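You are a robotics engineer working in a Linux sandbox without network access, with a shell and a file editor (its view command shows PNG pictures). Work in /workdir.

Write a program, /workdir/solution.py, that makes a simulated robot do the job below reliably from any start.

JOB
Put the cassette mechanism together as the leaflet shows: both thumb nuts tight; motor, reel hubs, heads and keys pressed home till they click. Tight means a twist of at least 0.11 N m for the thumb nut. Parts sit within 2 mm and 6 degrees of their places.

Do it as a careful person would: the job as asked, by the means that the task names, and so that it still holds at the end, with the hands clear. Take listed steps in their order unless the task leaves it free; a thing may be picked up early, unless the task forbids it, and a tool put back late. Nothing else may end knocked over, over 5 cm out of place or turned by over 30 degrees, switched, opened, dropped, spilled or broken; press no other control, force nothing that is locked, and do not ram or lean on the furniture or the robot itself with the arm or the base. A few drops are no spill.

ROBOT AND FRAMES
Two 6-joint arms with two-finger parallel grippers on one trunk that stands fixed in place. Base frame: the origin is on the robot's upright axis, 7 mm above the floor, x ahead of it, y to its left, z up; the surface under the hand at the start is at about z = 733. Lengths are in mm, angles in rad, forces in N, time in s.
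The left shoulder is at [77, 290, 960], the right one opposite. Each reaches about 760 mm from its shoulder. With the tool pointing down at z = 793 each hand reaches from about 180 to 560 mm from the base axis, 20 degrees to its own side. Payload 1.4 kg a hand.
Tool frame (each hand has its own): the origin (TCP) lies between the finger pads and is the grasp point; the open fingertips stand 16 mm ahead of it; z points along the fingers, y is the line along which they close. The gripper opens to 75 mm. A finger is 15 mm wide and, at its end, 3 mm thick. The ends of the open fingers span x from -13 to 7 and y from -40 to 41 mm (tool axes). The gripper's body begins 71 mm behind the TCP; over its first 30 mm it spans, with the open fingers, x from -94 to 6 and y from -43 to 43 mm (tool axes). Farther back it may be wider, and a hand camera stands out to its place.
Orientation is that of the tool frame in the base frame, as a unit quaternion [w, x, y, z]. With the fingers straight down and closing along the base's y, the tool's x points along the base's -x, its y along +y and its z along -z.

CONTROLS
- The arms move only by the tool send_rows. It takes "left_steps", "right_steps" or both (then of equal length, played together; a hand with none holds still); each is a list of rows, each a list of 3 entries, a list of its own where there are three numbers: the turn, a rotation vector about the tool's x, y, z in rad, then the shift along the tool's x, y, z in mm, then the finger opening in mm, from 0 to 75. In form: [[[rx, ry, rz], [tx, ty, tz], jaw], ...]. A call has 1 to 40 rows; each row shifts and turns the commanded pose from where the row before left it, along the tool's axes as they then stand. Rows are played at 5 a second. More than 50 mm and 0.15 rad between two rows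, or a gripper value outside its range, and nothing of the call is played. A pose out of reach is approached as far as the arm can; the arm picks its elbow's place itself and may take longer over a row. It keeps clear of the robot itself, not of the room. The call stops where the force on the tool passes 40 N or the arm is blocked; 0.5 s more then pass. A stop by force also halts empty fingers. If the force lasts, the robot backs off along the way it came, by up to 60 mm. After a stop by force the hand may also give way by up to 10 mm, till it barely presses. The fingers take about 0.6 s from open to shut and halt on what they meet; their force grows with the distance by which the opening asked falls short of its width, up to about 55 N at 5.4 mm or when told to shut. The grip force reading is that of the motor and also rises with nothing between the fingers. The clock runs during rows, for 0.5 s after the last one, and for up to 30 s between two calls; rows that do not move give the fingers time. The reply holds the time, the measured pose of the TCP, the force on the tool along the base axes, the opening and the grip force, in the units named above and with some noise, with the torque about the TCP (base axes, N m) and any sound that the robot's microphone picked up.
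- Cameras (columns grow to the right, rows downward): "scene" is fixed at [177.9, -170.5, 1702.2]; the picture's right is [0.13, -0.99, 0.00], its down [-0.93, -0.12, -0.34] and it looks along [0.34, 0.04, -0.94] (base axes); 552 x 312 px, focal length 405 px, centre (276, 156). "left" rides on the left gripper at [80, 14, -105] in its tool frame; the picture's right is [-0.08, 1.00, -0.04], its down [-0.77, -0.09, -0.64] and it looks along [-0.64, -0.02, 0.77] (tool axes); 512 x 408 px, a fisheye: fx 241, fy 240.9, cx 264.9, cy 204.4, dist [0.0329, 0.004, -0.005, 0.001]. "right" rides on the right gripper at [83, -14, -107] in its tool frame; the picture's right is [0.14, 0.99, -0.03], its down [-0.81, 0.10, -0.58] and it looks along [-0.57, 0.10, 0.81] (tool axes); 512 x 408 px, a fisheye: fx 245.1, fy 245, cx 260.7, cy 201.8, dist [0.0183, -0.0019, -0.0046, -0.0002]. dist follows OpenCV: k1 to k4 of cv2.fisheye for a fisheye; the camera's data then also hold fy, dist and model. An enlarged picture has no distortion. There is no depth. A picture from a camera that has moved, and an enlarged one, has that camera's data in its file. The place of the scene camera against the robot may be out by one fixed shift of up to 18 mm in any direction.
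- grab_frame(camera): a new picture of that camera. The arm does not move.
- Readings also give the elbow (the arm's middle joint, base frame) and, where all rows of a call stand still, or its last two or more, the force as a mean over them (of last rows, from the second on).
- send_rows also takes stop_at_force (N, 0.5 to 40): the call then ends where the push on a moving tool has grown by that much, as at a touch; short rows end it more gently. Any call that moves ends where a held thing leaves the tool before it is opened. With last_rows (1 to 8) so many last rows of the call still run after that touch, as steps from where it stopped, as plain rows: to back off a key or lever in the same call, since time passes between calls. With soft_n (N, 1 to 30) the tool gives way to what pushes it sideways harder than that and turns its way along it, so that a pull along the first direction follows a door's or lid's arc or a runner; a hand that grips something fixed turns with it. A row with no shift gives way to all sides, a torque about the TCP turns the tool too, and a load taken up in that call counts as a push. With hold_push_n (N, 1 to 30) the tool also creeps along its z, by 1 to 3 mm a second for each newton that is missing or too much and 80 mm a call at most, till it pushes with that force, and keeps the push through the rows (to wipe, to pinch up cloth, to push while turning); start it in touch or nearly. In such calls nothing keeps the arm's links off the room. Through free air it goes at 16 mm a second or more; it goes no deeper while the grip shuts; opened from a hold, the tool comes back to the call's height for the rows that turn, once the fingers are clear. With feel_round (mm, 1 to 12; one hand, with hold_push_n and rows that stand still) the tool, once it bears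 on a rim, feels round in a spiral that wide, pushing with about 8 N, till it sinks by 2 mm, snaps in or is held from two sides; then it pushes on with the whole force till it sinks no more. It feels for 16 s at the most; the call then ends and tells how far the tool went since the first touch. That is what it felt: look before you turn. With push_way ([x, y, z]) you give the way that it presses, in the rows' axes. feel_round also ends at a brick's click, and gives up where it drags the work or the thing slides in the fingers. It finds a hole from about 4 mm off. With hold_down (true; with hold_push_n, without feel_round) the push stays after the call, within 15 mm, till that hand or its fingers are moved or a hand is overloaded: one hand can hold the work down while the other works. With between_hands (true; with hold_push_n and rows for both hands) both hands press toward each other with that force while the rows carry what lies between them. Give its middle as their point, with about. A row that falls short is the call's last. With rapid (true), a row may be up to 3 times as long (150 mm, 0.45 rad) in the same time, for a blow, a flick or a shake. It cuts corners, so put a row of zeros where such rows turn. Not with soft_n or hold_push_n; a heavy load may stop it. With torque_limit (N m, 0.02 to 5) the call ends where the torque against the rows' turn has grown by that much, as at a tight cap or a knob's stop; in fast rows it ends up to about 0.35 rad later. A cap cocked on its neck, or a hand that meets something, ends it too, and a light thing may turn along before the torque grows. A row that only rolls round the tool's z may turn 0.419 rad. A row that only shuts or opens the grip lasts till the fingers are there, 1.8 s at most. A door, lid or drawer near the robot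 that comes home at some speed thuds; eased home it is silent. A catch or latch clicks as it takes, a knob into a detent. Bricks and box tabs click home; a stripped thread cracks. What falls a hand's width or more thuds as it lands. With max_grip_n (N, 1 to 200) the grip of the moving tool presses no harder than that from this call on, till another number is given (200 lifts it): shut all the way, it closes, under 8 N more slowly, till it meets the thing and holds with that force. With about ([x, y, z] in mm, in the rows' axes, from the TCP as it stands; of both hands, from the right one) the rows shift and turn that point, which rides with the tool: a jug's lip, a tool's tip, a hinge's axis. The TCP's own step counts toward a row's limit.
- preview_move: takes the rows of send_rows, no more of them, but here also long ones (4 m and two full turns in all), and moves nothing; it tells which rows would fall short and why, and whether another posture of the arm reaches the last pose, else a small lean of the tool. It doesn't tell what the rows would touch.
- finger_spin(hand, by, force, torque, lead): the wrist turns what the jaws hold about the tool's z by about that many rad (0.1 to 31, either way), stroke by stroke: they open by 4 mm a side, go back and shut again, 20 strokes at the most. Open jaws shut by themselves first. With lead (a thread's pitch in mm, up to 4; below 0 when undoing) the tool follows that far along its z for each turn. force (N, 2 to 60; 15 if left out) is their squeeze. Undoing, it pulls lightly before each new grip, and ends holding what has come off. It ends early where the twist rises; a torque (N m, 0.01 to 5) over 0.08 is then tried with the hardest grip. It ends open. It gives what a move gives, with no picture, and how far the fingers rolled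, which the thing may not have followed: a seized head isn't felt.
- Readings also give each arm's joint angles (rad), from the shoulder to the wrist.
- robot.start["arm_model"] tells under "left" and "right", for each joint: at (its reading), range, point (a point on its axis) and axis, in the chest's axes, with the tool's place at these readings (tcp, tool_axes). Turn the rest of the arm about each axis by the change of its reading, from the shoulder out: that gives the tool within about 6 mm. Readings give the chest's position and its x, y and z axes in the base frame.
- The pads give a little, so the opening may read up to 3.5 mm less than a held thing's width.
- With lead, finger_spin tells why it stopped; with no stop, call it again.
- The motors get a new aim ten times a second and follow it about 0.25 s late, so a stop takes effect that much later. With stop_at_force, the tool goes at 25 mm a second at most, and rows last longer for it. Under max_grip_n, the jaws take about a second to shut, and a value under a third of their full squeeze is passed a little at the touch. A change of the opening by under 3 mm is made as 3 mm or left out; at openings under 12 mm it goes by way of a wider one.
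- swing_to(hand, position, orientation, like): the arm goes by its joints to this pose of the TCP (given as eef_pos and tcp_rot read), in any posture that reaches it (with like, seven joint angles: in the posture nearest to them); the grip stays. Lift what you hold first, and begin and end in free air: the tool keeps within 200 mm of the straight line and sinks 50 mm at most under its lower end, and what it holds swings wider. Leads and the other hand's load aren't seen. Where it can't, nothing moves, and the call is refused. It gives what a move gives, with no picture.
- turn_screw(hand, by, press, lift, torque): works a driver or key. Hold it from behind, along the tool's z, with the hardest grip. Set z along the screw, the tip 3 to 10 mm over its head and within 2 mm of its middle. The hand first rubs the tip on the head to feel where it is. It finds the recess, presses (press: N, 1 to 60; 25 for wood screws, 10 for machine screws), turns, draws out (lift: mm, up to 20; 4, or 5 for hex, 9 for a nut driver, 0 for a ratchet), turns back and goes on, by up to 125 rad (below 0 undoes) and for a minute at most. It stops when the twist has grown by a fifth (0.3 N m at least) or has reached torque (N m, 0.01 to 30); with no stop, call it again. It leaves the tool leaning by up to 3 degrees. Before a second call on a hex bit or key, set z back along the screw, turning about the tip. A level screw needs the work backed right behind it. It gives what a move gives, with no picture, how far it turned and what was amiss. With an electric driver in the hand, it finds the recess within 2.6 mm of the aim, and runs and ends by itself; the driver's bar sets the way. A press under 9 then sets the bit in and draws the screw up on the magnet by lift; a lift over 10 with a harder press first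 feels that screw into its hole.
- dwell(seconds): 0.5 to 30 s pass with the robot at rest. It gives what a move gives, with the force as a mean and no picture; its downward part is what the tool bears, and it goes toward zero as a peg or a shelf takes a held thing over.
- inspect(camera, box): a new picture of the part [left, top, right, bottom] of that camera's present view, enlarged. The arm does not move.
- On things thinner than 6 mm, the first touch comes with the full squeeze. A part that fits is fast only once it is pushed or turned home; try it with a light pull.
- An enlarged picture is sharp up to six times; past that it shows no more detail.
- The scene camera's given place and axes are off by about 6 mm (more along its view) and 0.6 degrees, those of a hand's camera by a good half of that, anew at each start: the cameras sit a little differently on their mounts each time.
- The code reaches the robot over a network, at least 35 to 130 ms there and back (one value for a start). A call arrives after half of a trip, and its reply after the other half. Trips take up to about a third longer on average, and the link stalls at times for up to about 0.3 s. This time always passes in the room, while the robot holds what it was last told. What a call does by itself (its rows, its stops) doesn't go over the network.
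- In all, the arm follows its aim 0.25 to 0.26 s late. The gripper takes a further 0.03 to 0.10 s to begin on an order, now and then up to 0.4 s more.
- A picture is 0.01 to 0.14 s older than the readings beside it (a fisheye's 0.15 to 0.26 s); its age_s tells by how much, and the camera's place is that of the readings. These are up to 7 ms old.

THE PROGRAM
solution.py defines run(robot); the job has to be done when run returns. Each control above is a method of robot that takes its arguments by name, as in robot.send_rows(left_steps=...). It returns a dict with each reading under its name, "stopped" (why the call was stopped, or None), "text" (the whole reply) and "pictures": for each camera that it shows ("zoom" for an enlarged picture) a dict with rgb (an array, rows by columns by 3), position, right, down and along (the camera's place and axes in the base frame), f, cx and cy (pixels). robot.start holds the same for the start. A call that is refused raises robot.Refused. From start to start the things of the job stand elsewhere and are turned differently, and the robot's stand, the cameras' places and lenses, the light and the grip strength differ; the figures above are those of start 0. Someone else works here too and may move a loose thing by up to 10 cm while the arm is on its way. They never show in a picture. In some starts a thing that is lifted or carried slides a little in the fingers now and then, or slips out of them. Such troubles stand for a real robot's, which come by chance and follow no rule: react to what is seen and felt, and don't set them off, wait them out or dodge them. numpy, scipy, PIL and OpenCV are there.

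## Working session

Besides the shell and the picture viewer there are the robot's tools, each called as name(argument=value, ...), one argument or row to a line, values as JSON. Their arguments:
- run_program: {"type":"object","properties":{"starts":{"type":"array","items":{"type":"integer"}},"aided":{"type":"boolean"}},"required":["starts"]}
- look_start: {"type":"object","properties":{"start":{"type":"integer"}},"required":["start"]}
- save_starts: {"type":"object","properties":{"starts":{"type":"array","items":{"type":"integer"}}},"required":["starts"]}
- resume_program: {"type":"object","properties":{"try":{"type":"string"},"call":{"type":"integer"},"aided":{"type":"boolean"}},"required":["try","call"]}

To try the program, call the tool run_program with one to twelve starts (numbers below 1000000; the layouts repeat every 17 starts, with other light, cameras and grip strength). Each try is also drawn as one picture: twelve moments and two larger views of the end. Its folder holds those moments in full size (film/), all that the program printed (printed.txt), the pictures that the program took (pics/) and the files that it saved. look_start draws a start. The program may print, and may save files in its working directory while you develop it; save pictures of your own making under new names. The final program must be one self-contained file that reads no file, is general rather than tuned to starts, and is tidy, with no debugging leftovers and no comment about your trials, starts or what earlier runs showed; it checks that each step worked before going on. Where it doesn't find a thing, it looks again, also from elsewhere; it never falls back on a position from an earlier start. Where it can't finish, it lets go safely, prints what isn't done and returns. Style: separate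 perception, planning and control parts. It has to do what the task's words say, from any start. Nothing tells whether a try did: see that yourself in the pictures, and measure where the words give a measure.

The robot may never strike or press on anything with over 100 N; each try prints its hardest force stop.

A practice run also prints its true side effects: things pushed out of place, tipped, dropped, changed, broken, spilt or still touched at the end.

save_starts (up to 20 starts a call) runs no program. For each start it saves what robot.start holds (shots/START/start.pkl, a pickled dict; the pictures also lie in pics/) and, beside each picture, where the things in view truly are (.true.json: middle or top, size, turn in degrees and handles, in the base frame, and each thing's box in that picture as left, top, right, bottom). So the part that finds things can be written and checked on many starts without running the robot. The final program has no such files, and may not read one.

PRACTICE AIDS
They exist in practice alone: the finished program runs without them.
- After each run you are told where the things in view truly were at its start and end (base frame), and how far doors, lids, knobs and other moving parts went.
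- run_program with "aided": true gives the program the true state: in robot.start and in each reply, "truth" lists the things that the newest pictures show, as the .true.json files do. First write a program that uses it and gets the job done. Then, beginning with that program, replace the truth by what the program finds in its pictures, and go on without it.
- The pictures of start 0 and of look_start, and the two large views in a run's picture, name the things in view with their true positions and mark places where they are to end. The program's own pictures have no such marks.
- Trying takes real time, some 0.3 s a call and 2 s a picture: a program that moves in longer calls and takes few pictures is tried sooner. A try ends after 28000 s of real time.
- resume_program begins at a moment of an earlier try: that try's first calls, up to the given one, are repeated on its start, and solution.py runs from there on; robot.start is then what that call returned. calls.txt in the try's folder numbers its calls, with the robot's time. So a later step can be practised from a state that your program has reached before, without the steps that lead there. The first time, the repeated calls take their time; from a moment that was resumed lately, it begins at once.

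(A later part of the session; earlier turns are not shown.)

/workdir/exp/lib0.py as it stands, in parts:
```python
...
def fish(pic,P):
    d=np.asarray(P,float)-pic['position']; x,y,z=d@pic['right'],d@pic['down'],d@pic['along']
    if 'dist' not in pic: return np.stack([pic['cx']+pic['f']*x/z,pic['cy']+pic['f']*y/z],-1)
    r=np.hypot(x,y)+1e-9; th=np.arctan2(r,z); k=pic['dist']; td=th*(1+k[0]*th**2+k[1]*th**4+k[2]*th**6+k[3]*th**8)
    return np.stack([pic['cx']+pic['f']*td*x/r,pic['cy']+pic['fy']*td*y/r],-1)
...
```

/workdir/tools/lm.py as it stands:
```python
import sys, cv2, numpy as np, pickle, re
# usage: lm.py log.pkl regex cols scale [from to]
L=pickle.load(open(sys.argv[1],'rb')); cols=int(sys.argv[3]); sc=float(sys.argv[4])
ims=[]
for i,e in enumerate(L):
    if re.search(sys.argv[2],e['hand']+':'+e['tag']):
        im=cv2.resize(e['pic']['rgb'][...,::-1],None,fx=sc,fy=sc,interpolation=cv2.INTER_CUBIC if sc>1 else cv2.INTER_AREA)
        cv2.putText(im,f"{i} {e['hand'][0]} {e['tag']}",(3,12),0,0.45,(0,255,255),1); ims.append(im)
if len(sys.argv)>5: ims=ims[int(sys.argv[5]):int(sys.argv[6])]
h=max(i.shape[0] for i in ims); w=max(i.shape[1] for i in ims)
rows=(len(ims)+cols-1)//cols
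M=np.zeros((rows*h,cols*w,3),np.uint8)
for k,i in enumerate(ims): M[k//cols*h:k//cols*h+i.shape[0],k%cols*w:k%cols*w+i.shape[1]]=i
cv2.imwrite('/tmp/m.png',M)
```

View /tmp/m.png

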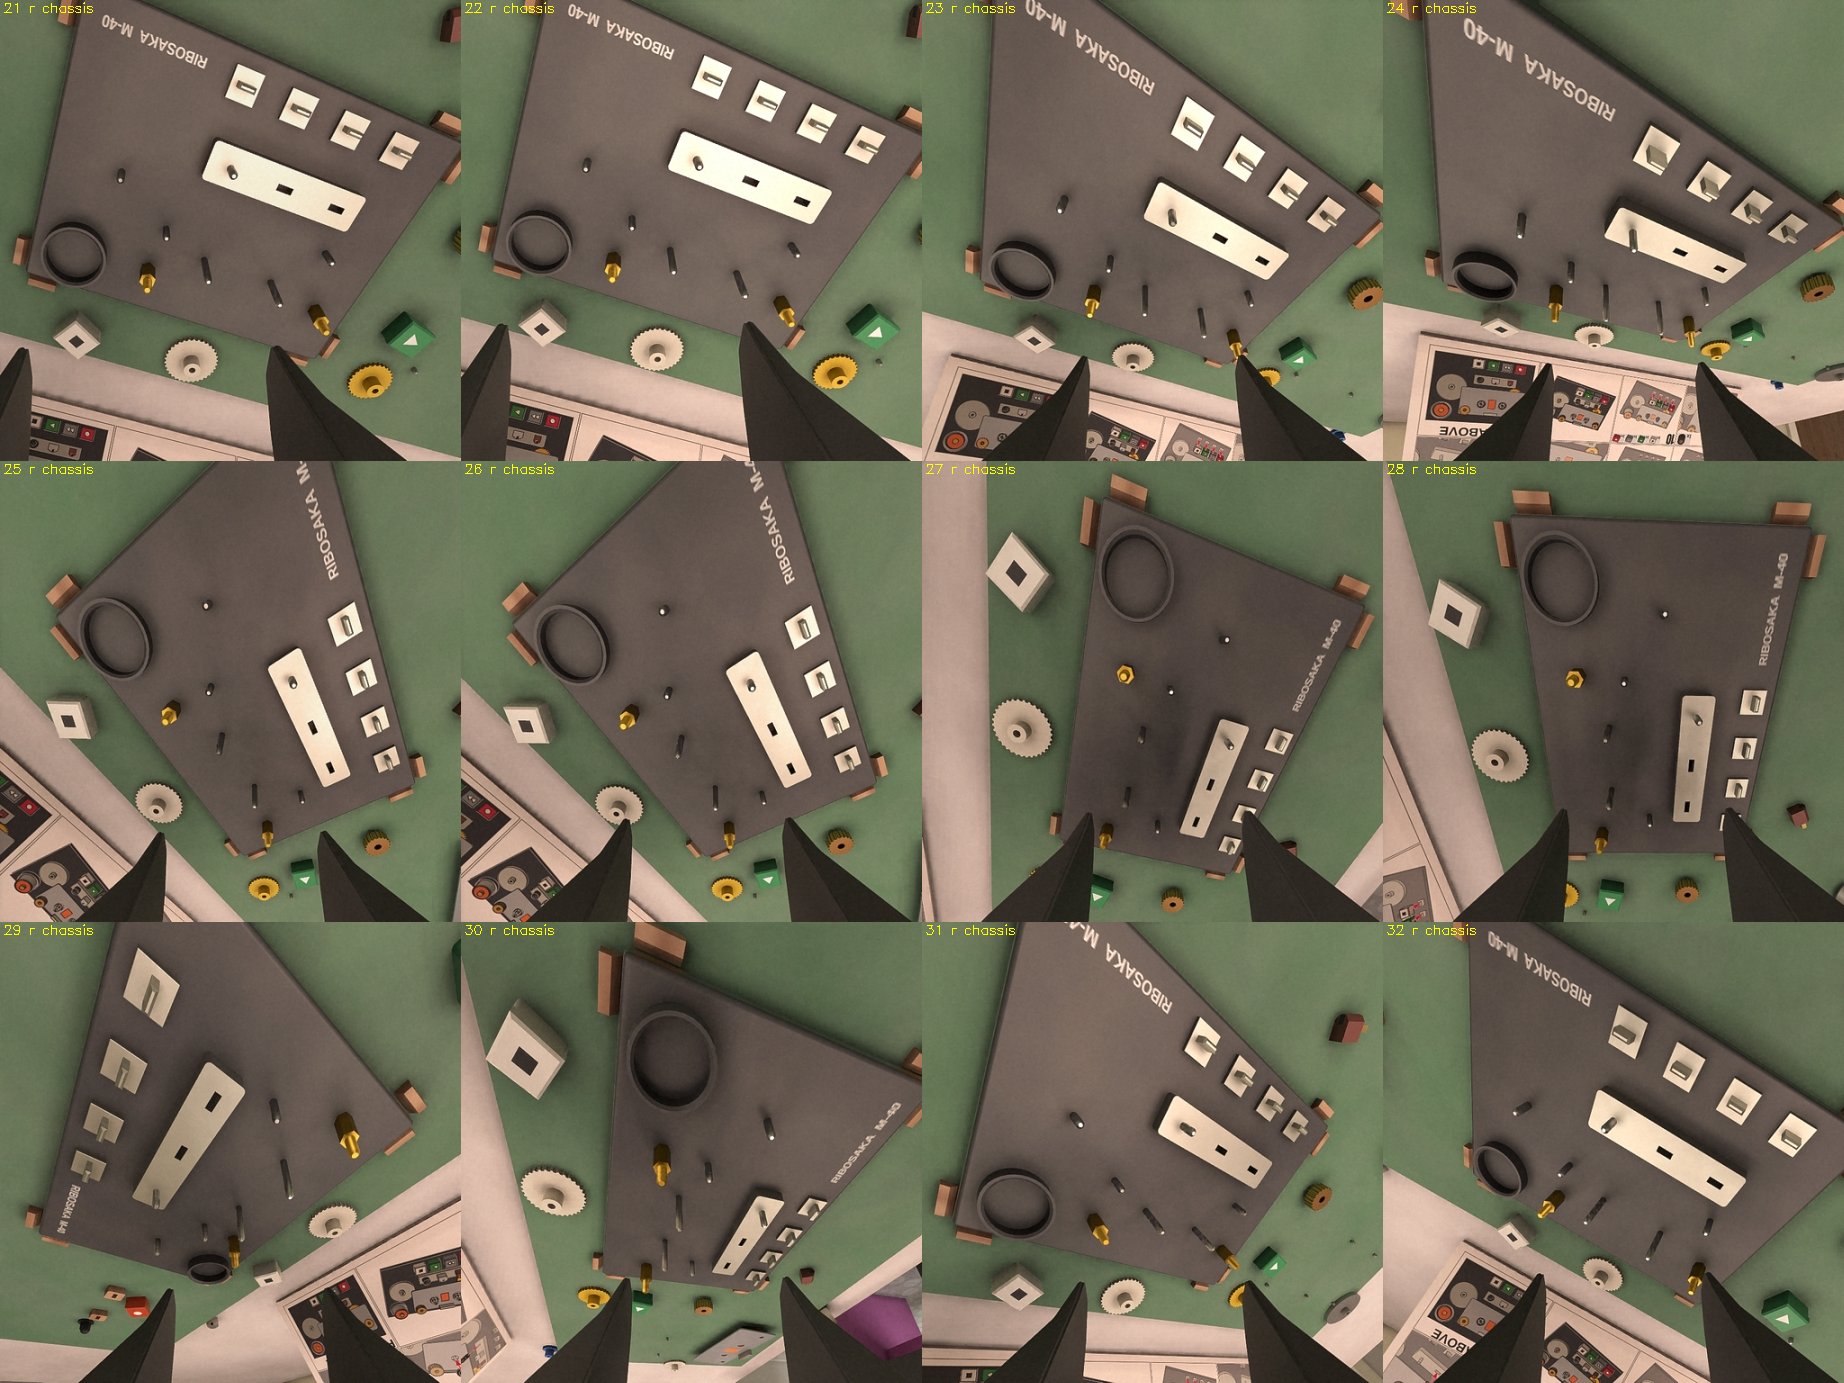

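View /tmp/m2.png

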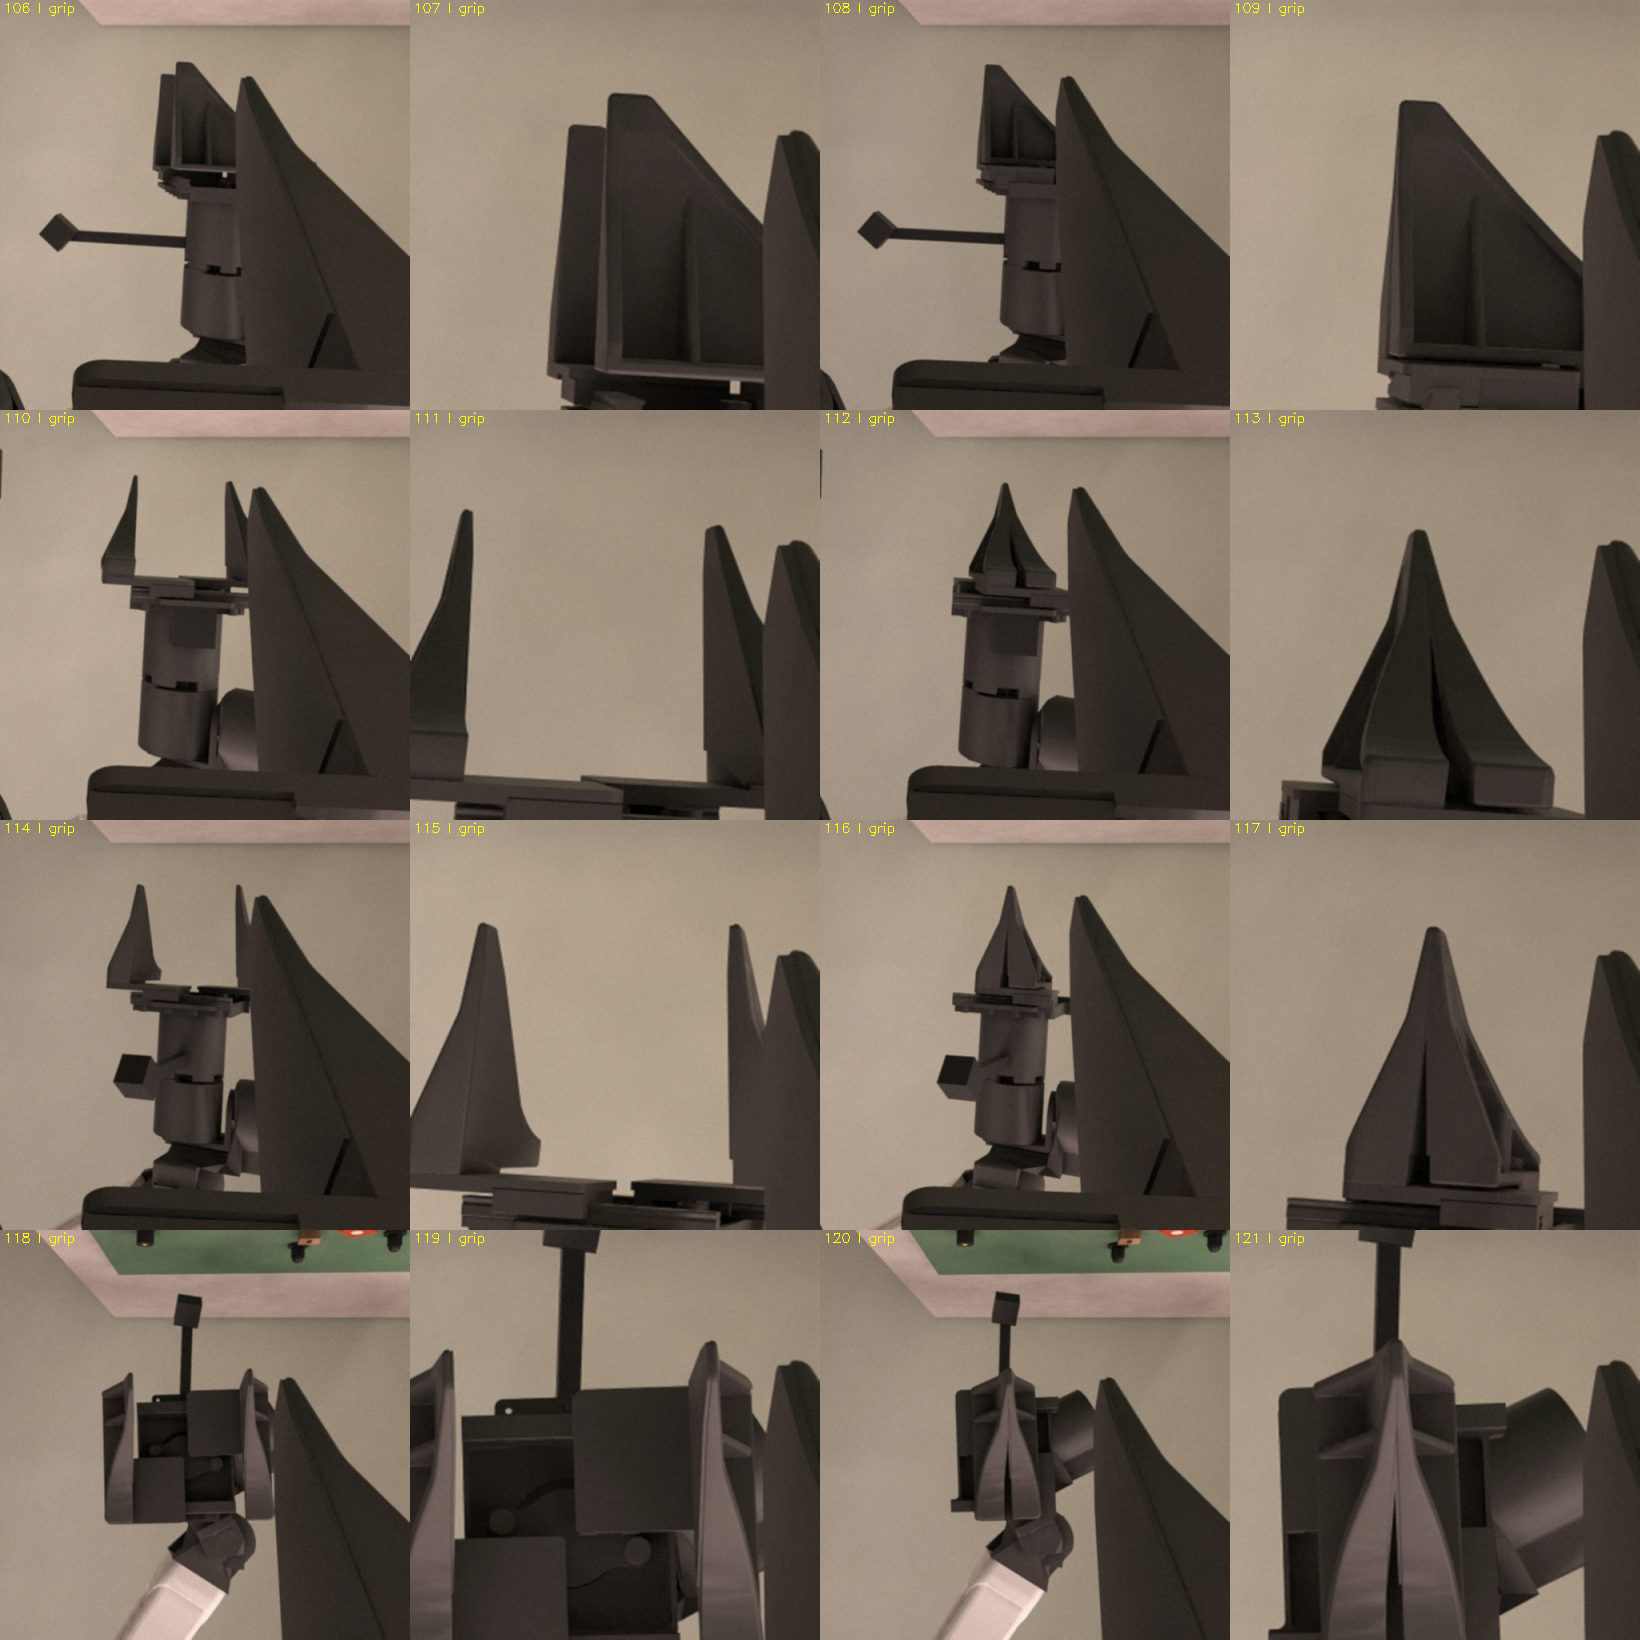

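```bash
cd /workdir && d=runs/007_start4; python3 - <<'E'
import pickle
L=pickle.load(open('runs/007_start4/log.pkl','rb'))
for i in range(21,33): print(i,L[i]['r']['time'],L[i]['r']['right_eef_pos'],L[i]['r']['right_joint angles'],L[i]['r']['stopped'],[k for k in L[i]['r'] if not k.startswith(('left_','right_','chest'))][2:])
E
python3 tools/lm.py $d/log.pkl '^(right|left):(?!chassis|grip)' 9 0.43
```

```text
21 8.2 [458.1, -43.0, 895.2] [0.576, 1.136, 0.0, 0.407, 1.536, 1.592, 0.058] None ['right hand out of reach, approached as far as the arm can', "right joints allow a turn about the tool's z of", 'truth']
22 9.2 [454.0, -37.5, 882.6] [0.59, 1.168, 0.0, 0.398, 1.536, 1.593, 0.054] None ['right hand out of reach, approached as far as the arm can', "right joints allow a turn about the tool's z of", 'truth']
23 10.8 [460.8, 4.1, 829.2] [0.648, 0.904, 0.0, 1.114, 0.826, 1.567, -0.002] None ["right joints allow a turn about the tool's z of", 'truth']
24 12.4 [443.9, -7.9, 829.5] [0.649, 0.581, 0.0, 1.763, 0.194, 1.569, 0.0] None ["right joints allow a turn about the tool's z of", 'truth']
25 14.5 [461.0, 21.7, 838.3] [0.71, 1.304, 0.0, 0.297, 1.414, 1.546, -0.511] None ['right hand out of reach, approached as far as the arm can', "right joints allow a turn about the tool's z of", 'truth']
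26 15.3 [459.5, 19.4, 832.5] [0.707, 1.314, 0.0, 0.302, 1.414, 1.545, -0.501] None ['right hand out of reach, approached as far as the arm can', "right joints allow a turn about the tool's z of", 'truth']
27 17.7 [445.5, 23.6, 826.0] [0.78, 1.189, 0.0, 0.592, 1.368, 1.567, -1.26] None ["right joints allow a turn about the tool's z of", 'truth']
28 19.0 [446.3, 20.7, 829.0] [0.766, 1.311, 0.0, 0.333, 1.496, 1.567, -1.007] None ['right hand out of reach, approached as far as the arm can', "right joints allow a turn about the tool's z of", 'truth']
29 24.0 [450.0, 13.1, 833.5] [0.759, 0.99, 0.0, 0.942, 1.168, 2.073, 1.504] None ["right joints allow a turn about the tool's z of", 'truth']
30 29.4 [464.2, -12.8, 829.8] [0.536, 0.983, 0.0, 0.97, 1.157, 1.073, -1.501] None ["right joints allow a turn about the tool's z of", 'truth']
31 32.6 [485.6, -20.3, 831.5] [0.459, 1.243, 0.0, 0.494, 1.286, 1.136, -0.209] None ["right joints allow a turn about the tool's z of", 'truth']
32 35.1 [443.5, 33.3, 827.8] [0.834, 1.255, 0.0, 0.483, 1.293, 1.997, 0.202] None ["right joints allow a turn about the tool's z of", 'truth']
```

View /tmp/m.png

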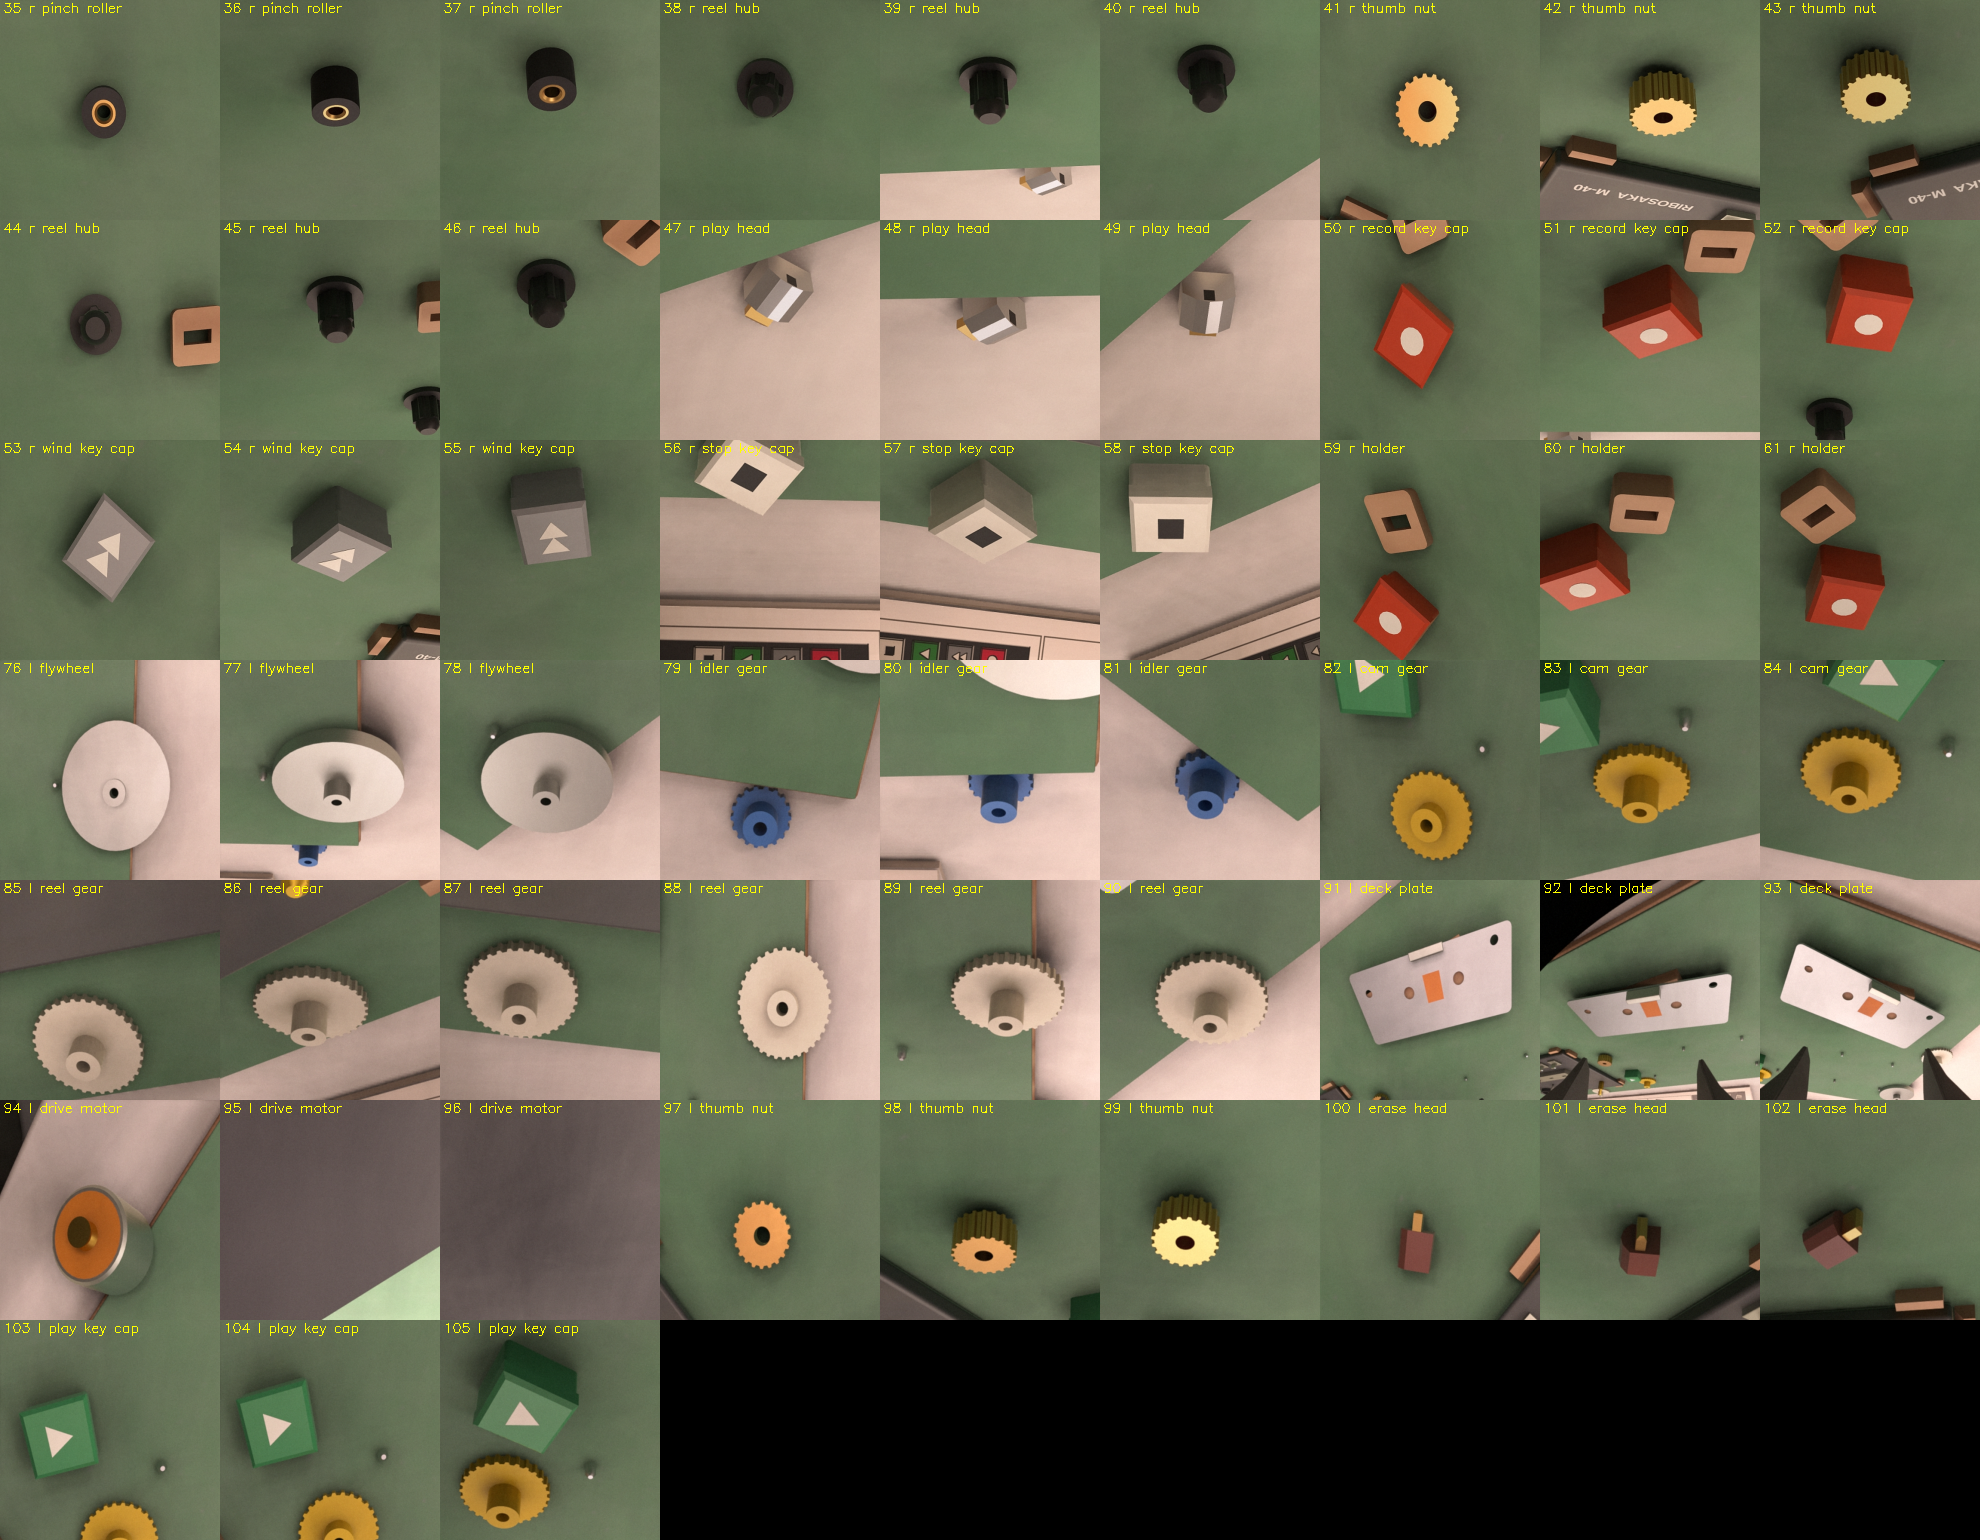

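```bash
cd /workdir && cat > /tmp/a.py <<'E'
import pickle,numpy as np,cv2,sys
sys.path.insert(0,'exp'); from lib0 import *
L=pickle.load(open('runs/007_start4/log.pkl','rb'))
def rect(p,c,z,w,h,res,yaw=0,step=20):
    xs=np.arange(-w/2,w/2,res); ys=np.arange(h/2,-h/2,-res)
    X,Y=np.meshgrid(xs,ys); ex=np.array([np.sin(yaw),-np.cos(yaw),0]); ey=np.array([np.cos(yaw),np.sin(yaw),0])
    P=np.array([c[0],c[1],z])+X[...,None]*ex+Y[...,None]*ey
    u=fish(p,P).astype(np.float32); im=cv2.remap(p['rgb'][...,::-1].copy(),u[...,0],u[...,1],cv2.INTER_CUBIC)
    for x in range(-400,401,step):
        for y in range(-400,401,step): cv2.circle(im,(int((x+w/2)/res),int((h/2-y)/res)),1,(0,255,255) if x and y else (0,0,255),-1)
    return im
a=rect(L[0]['pic'],(445,15),745,240,170,0.2)
b=rect(L[1]['pic'],(445,15),739,800,400,2/3,step=50)
cv2.imwrite('/tmp/m.png',np.vstack([a,b[:,:1200]]))
E
python3 /tmp/a.py
```

```text
(no output)
```

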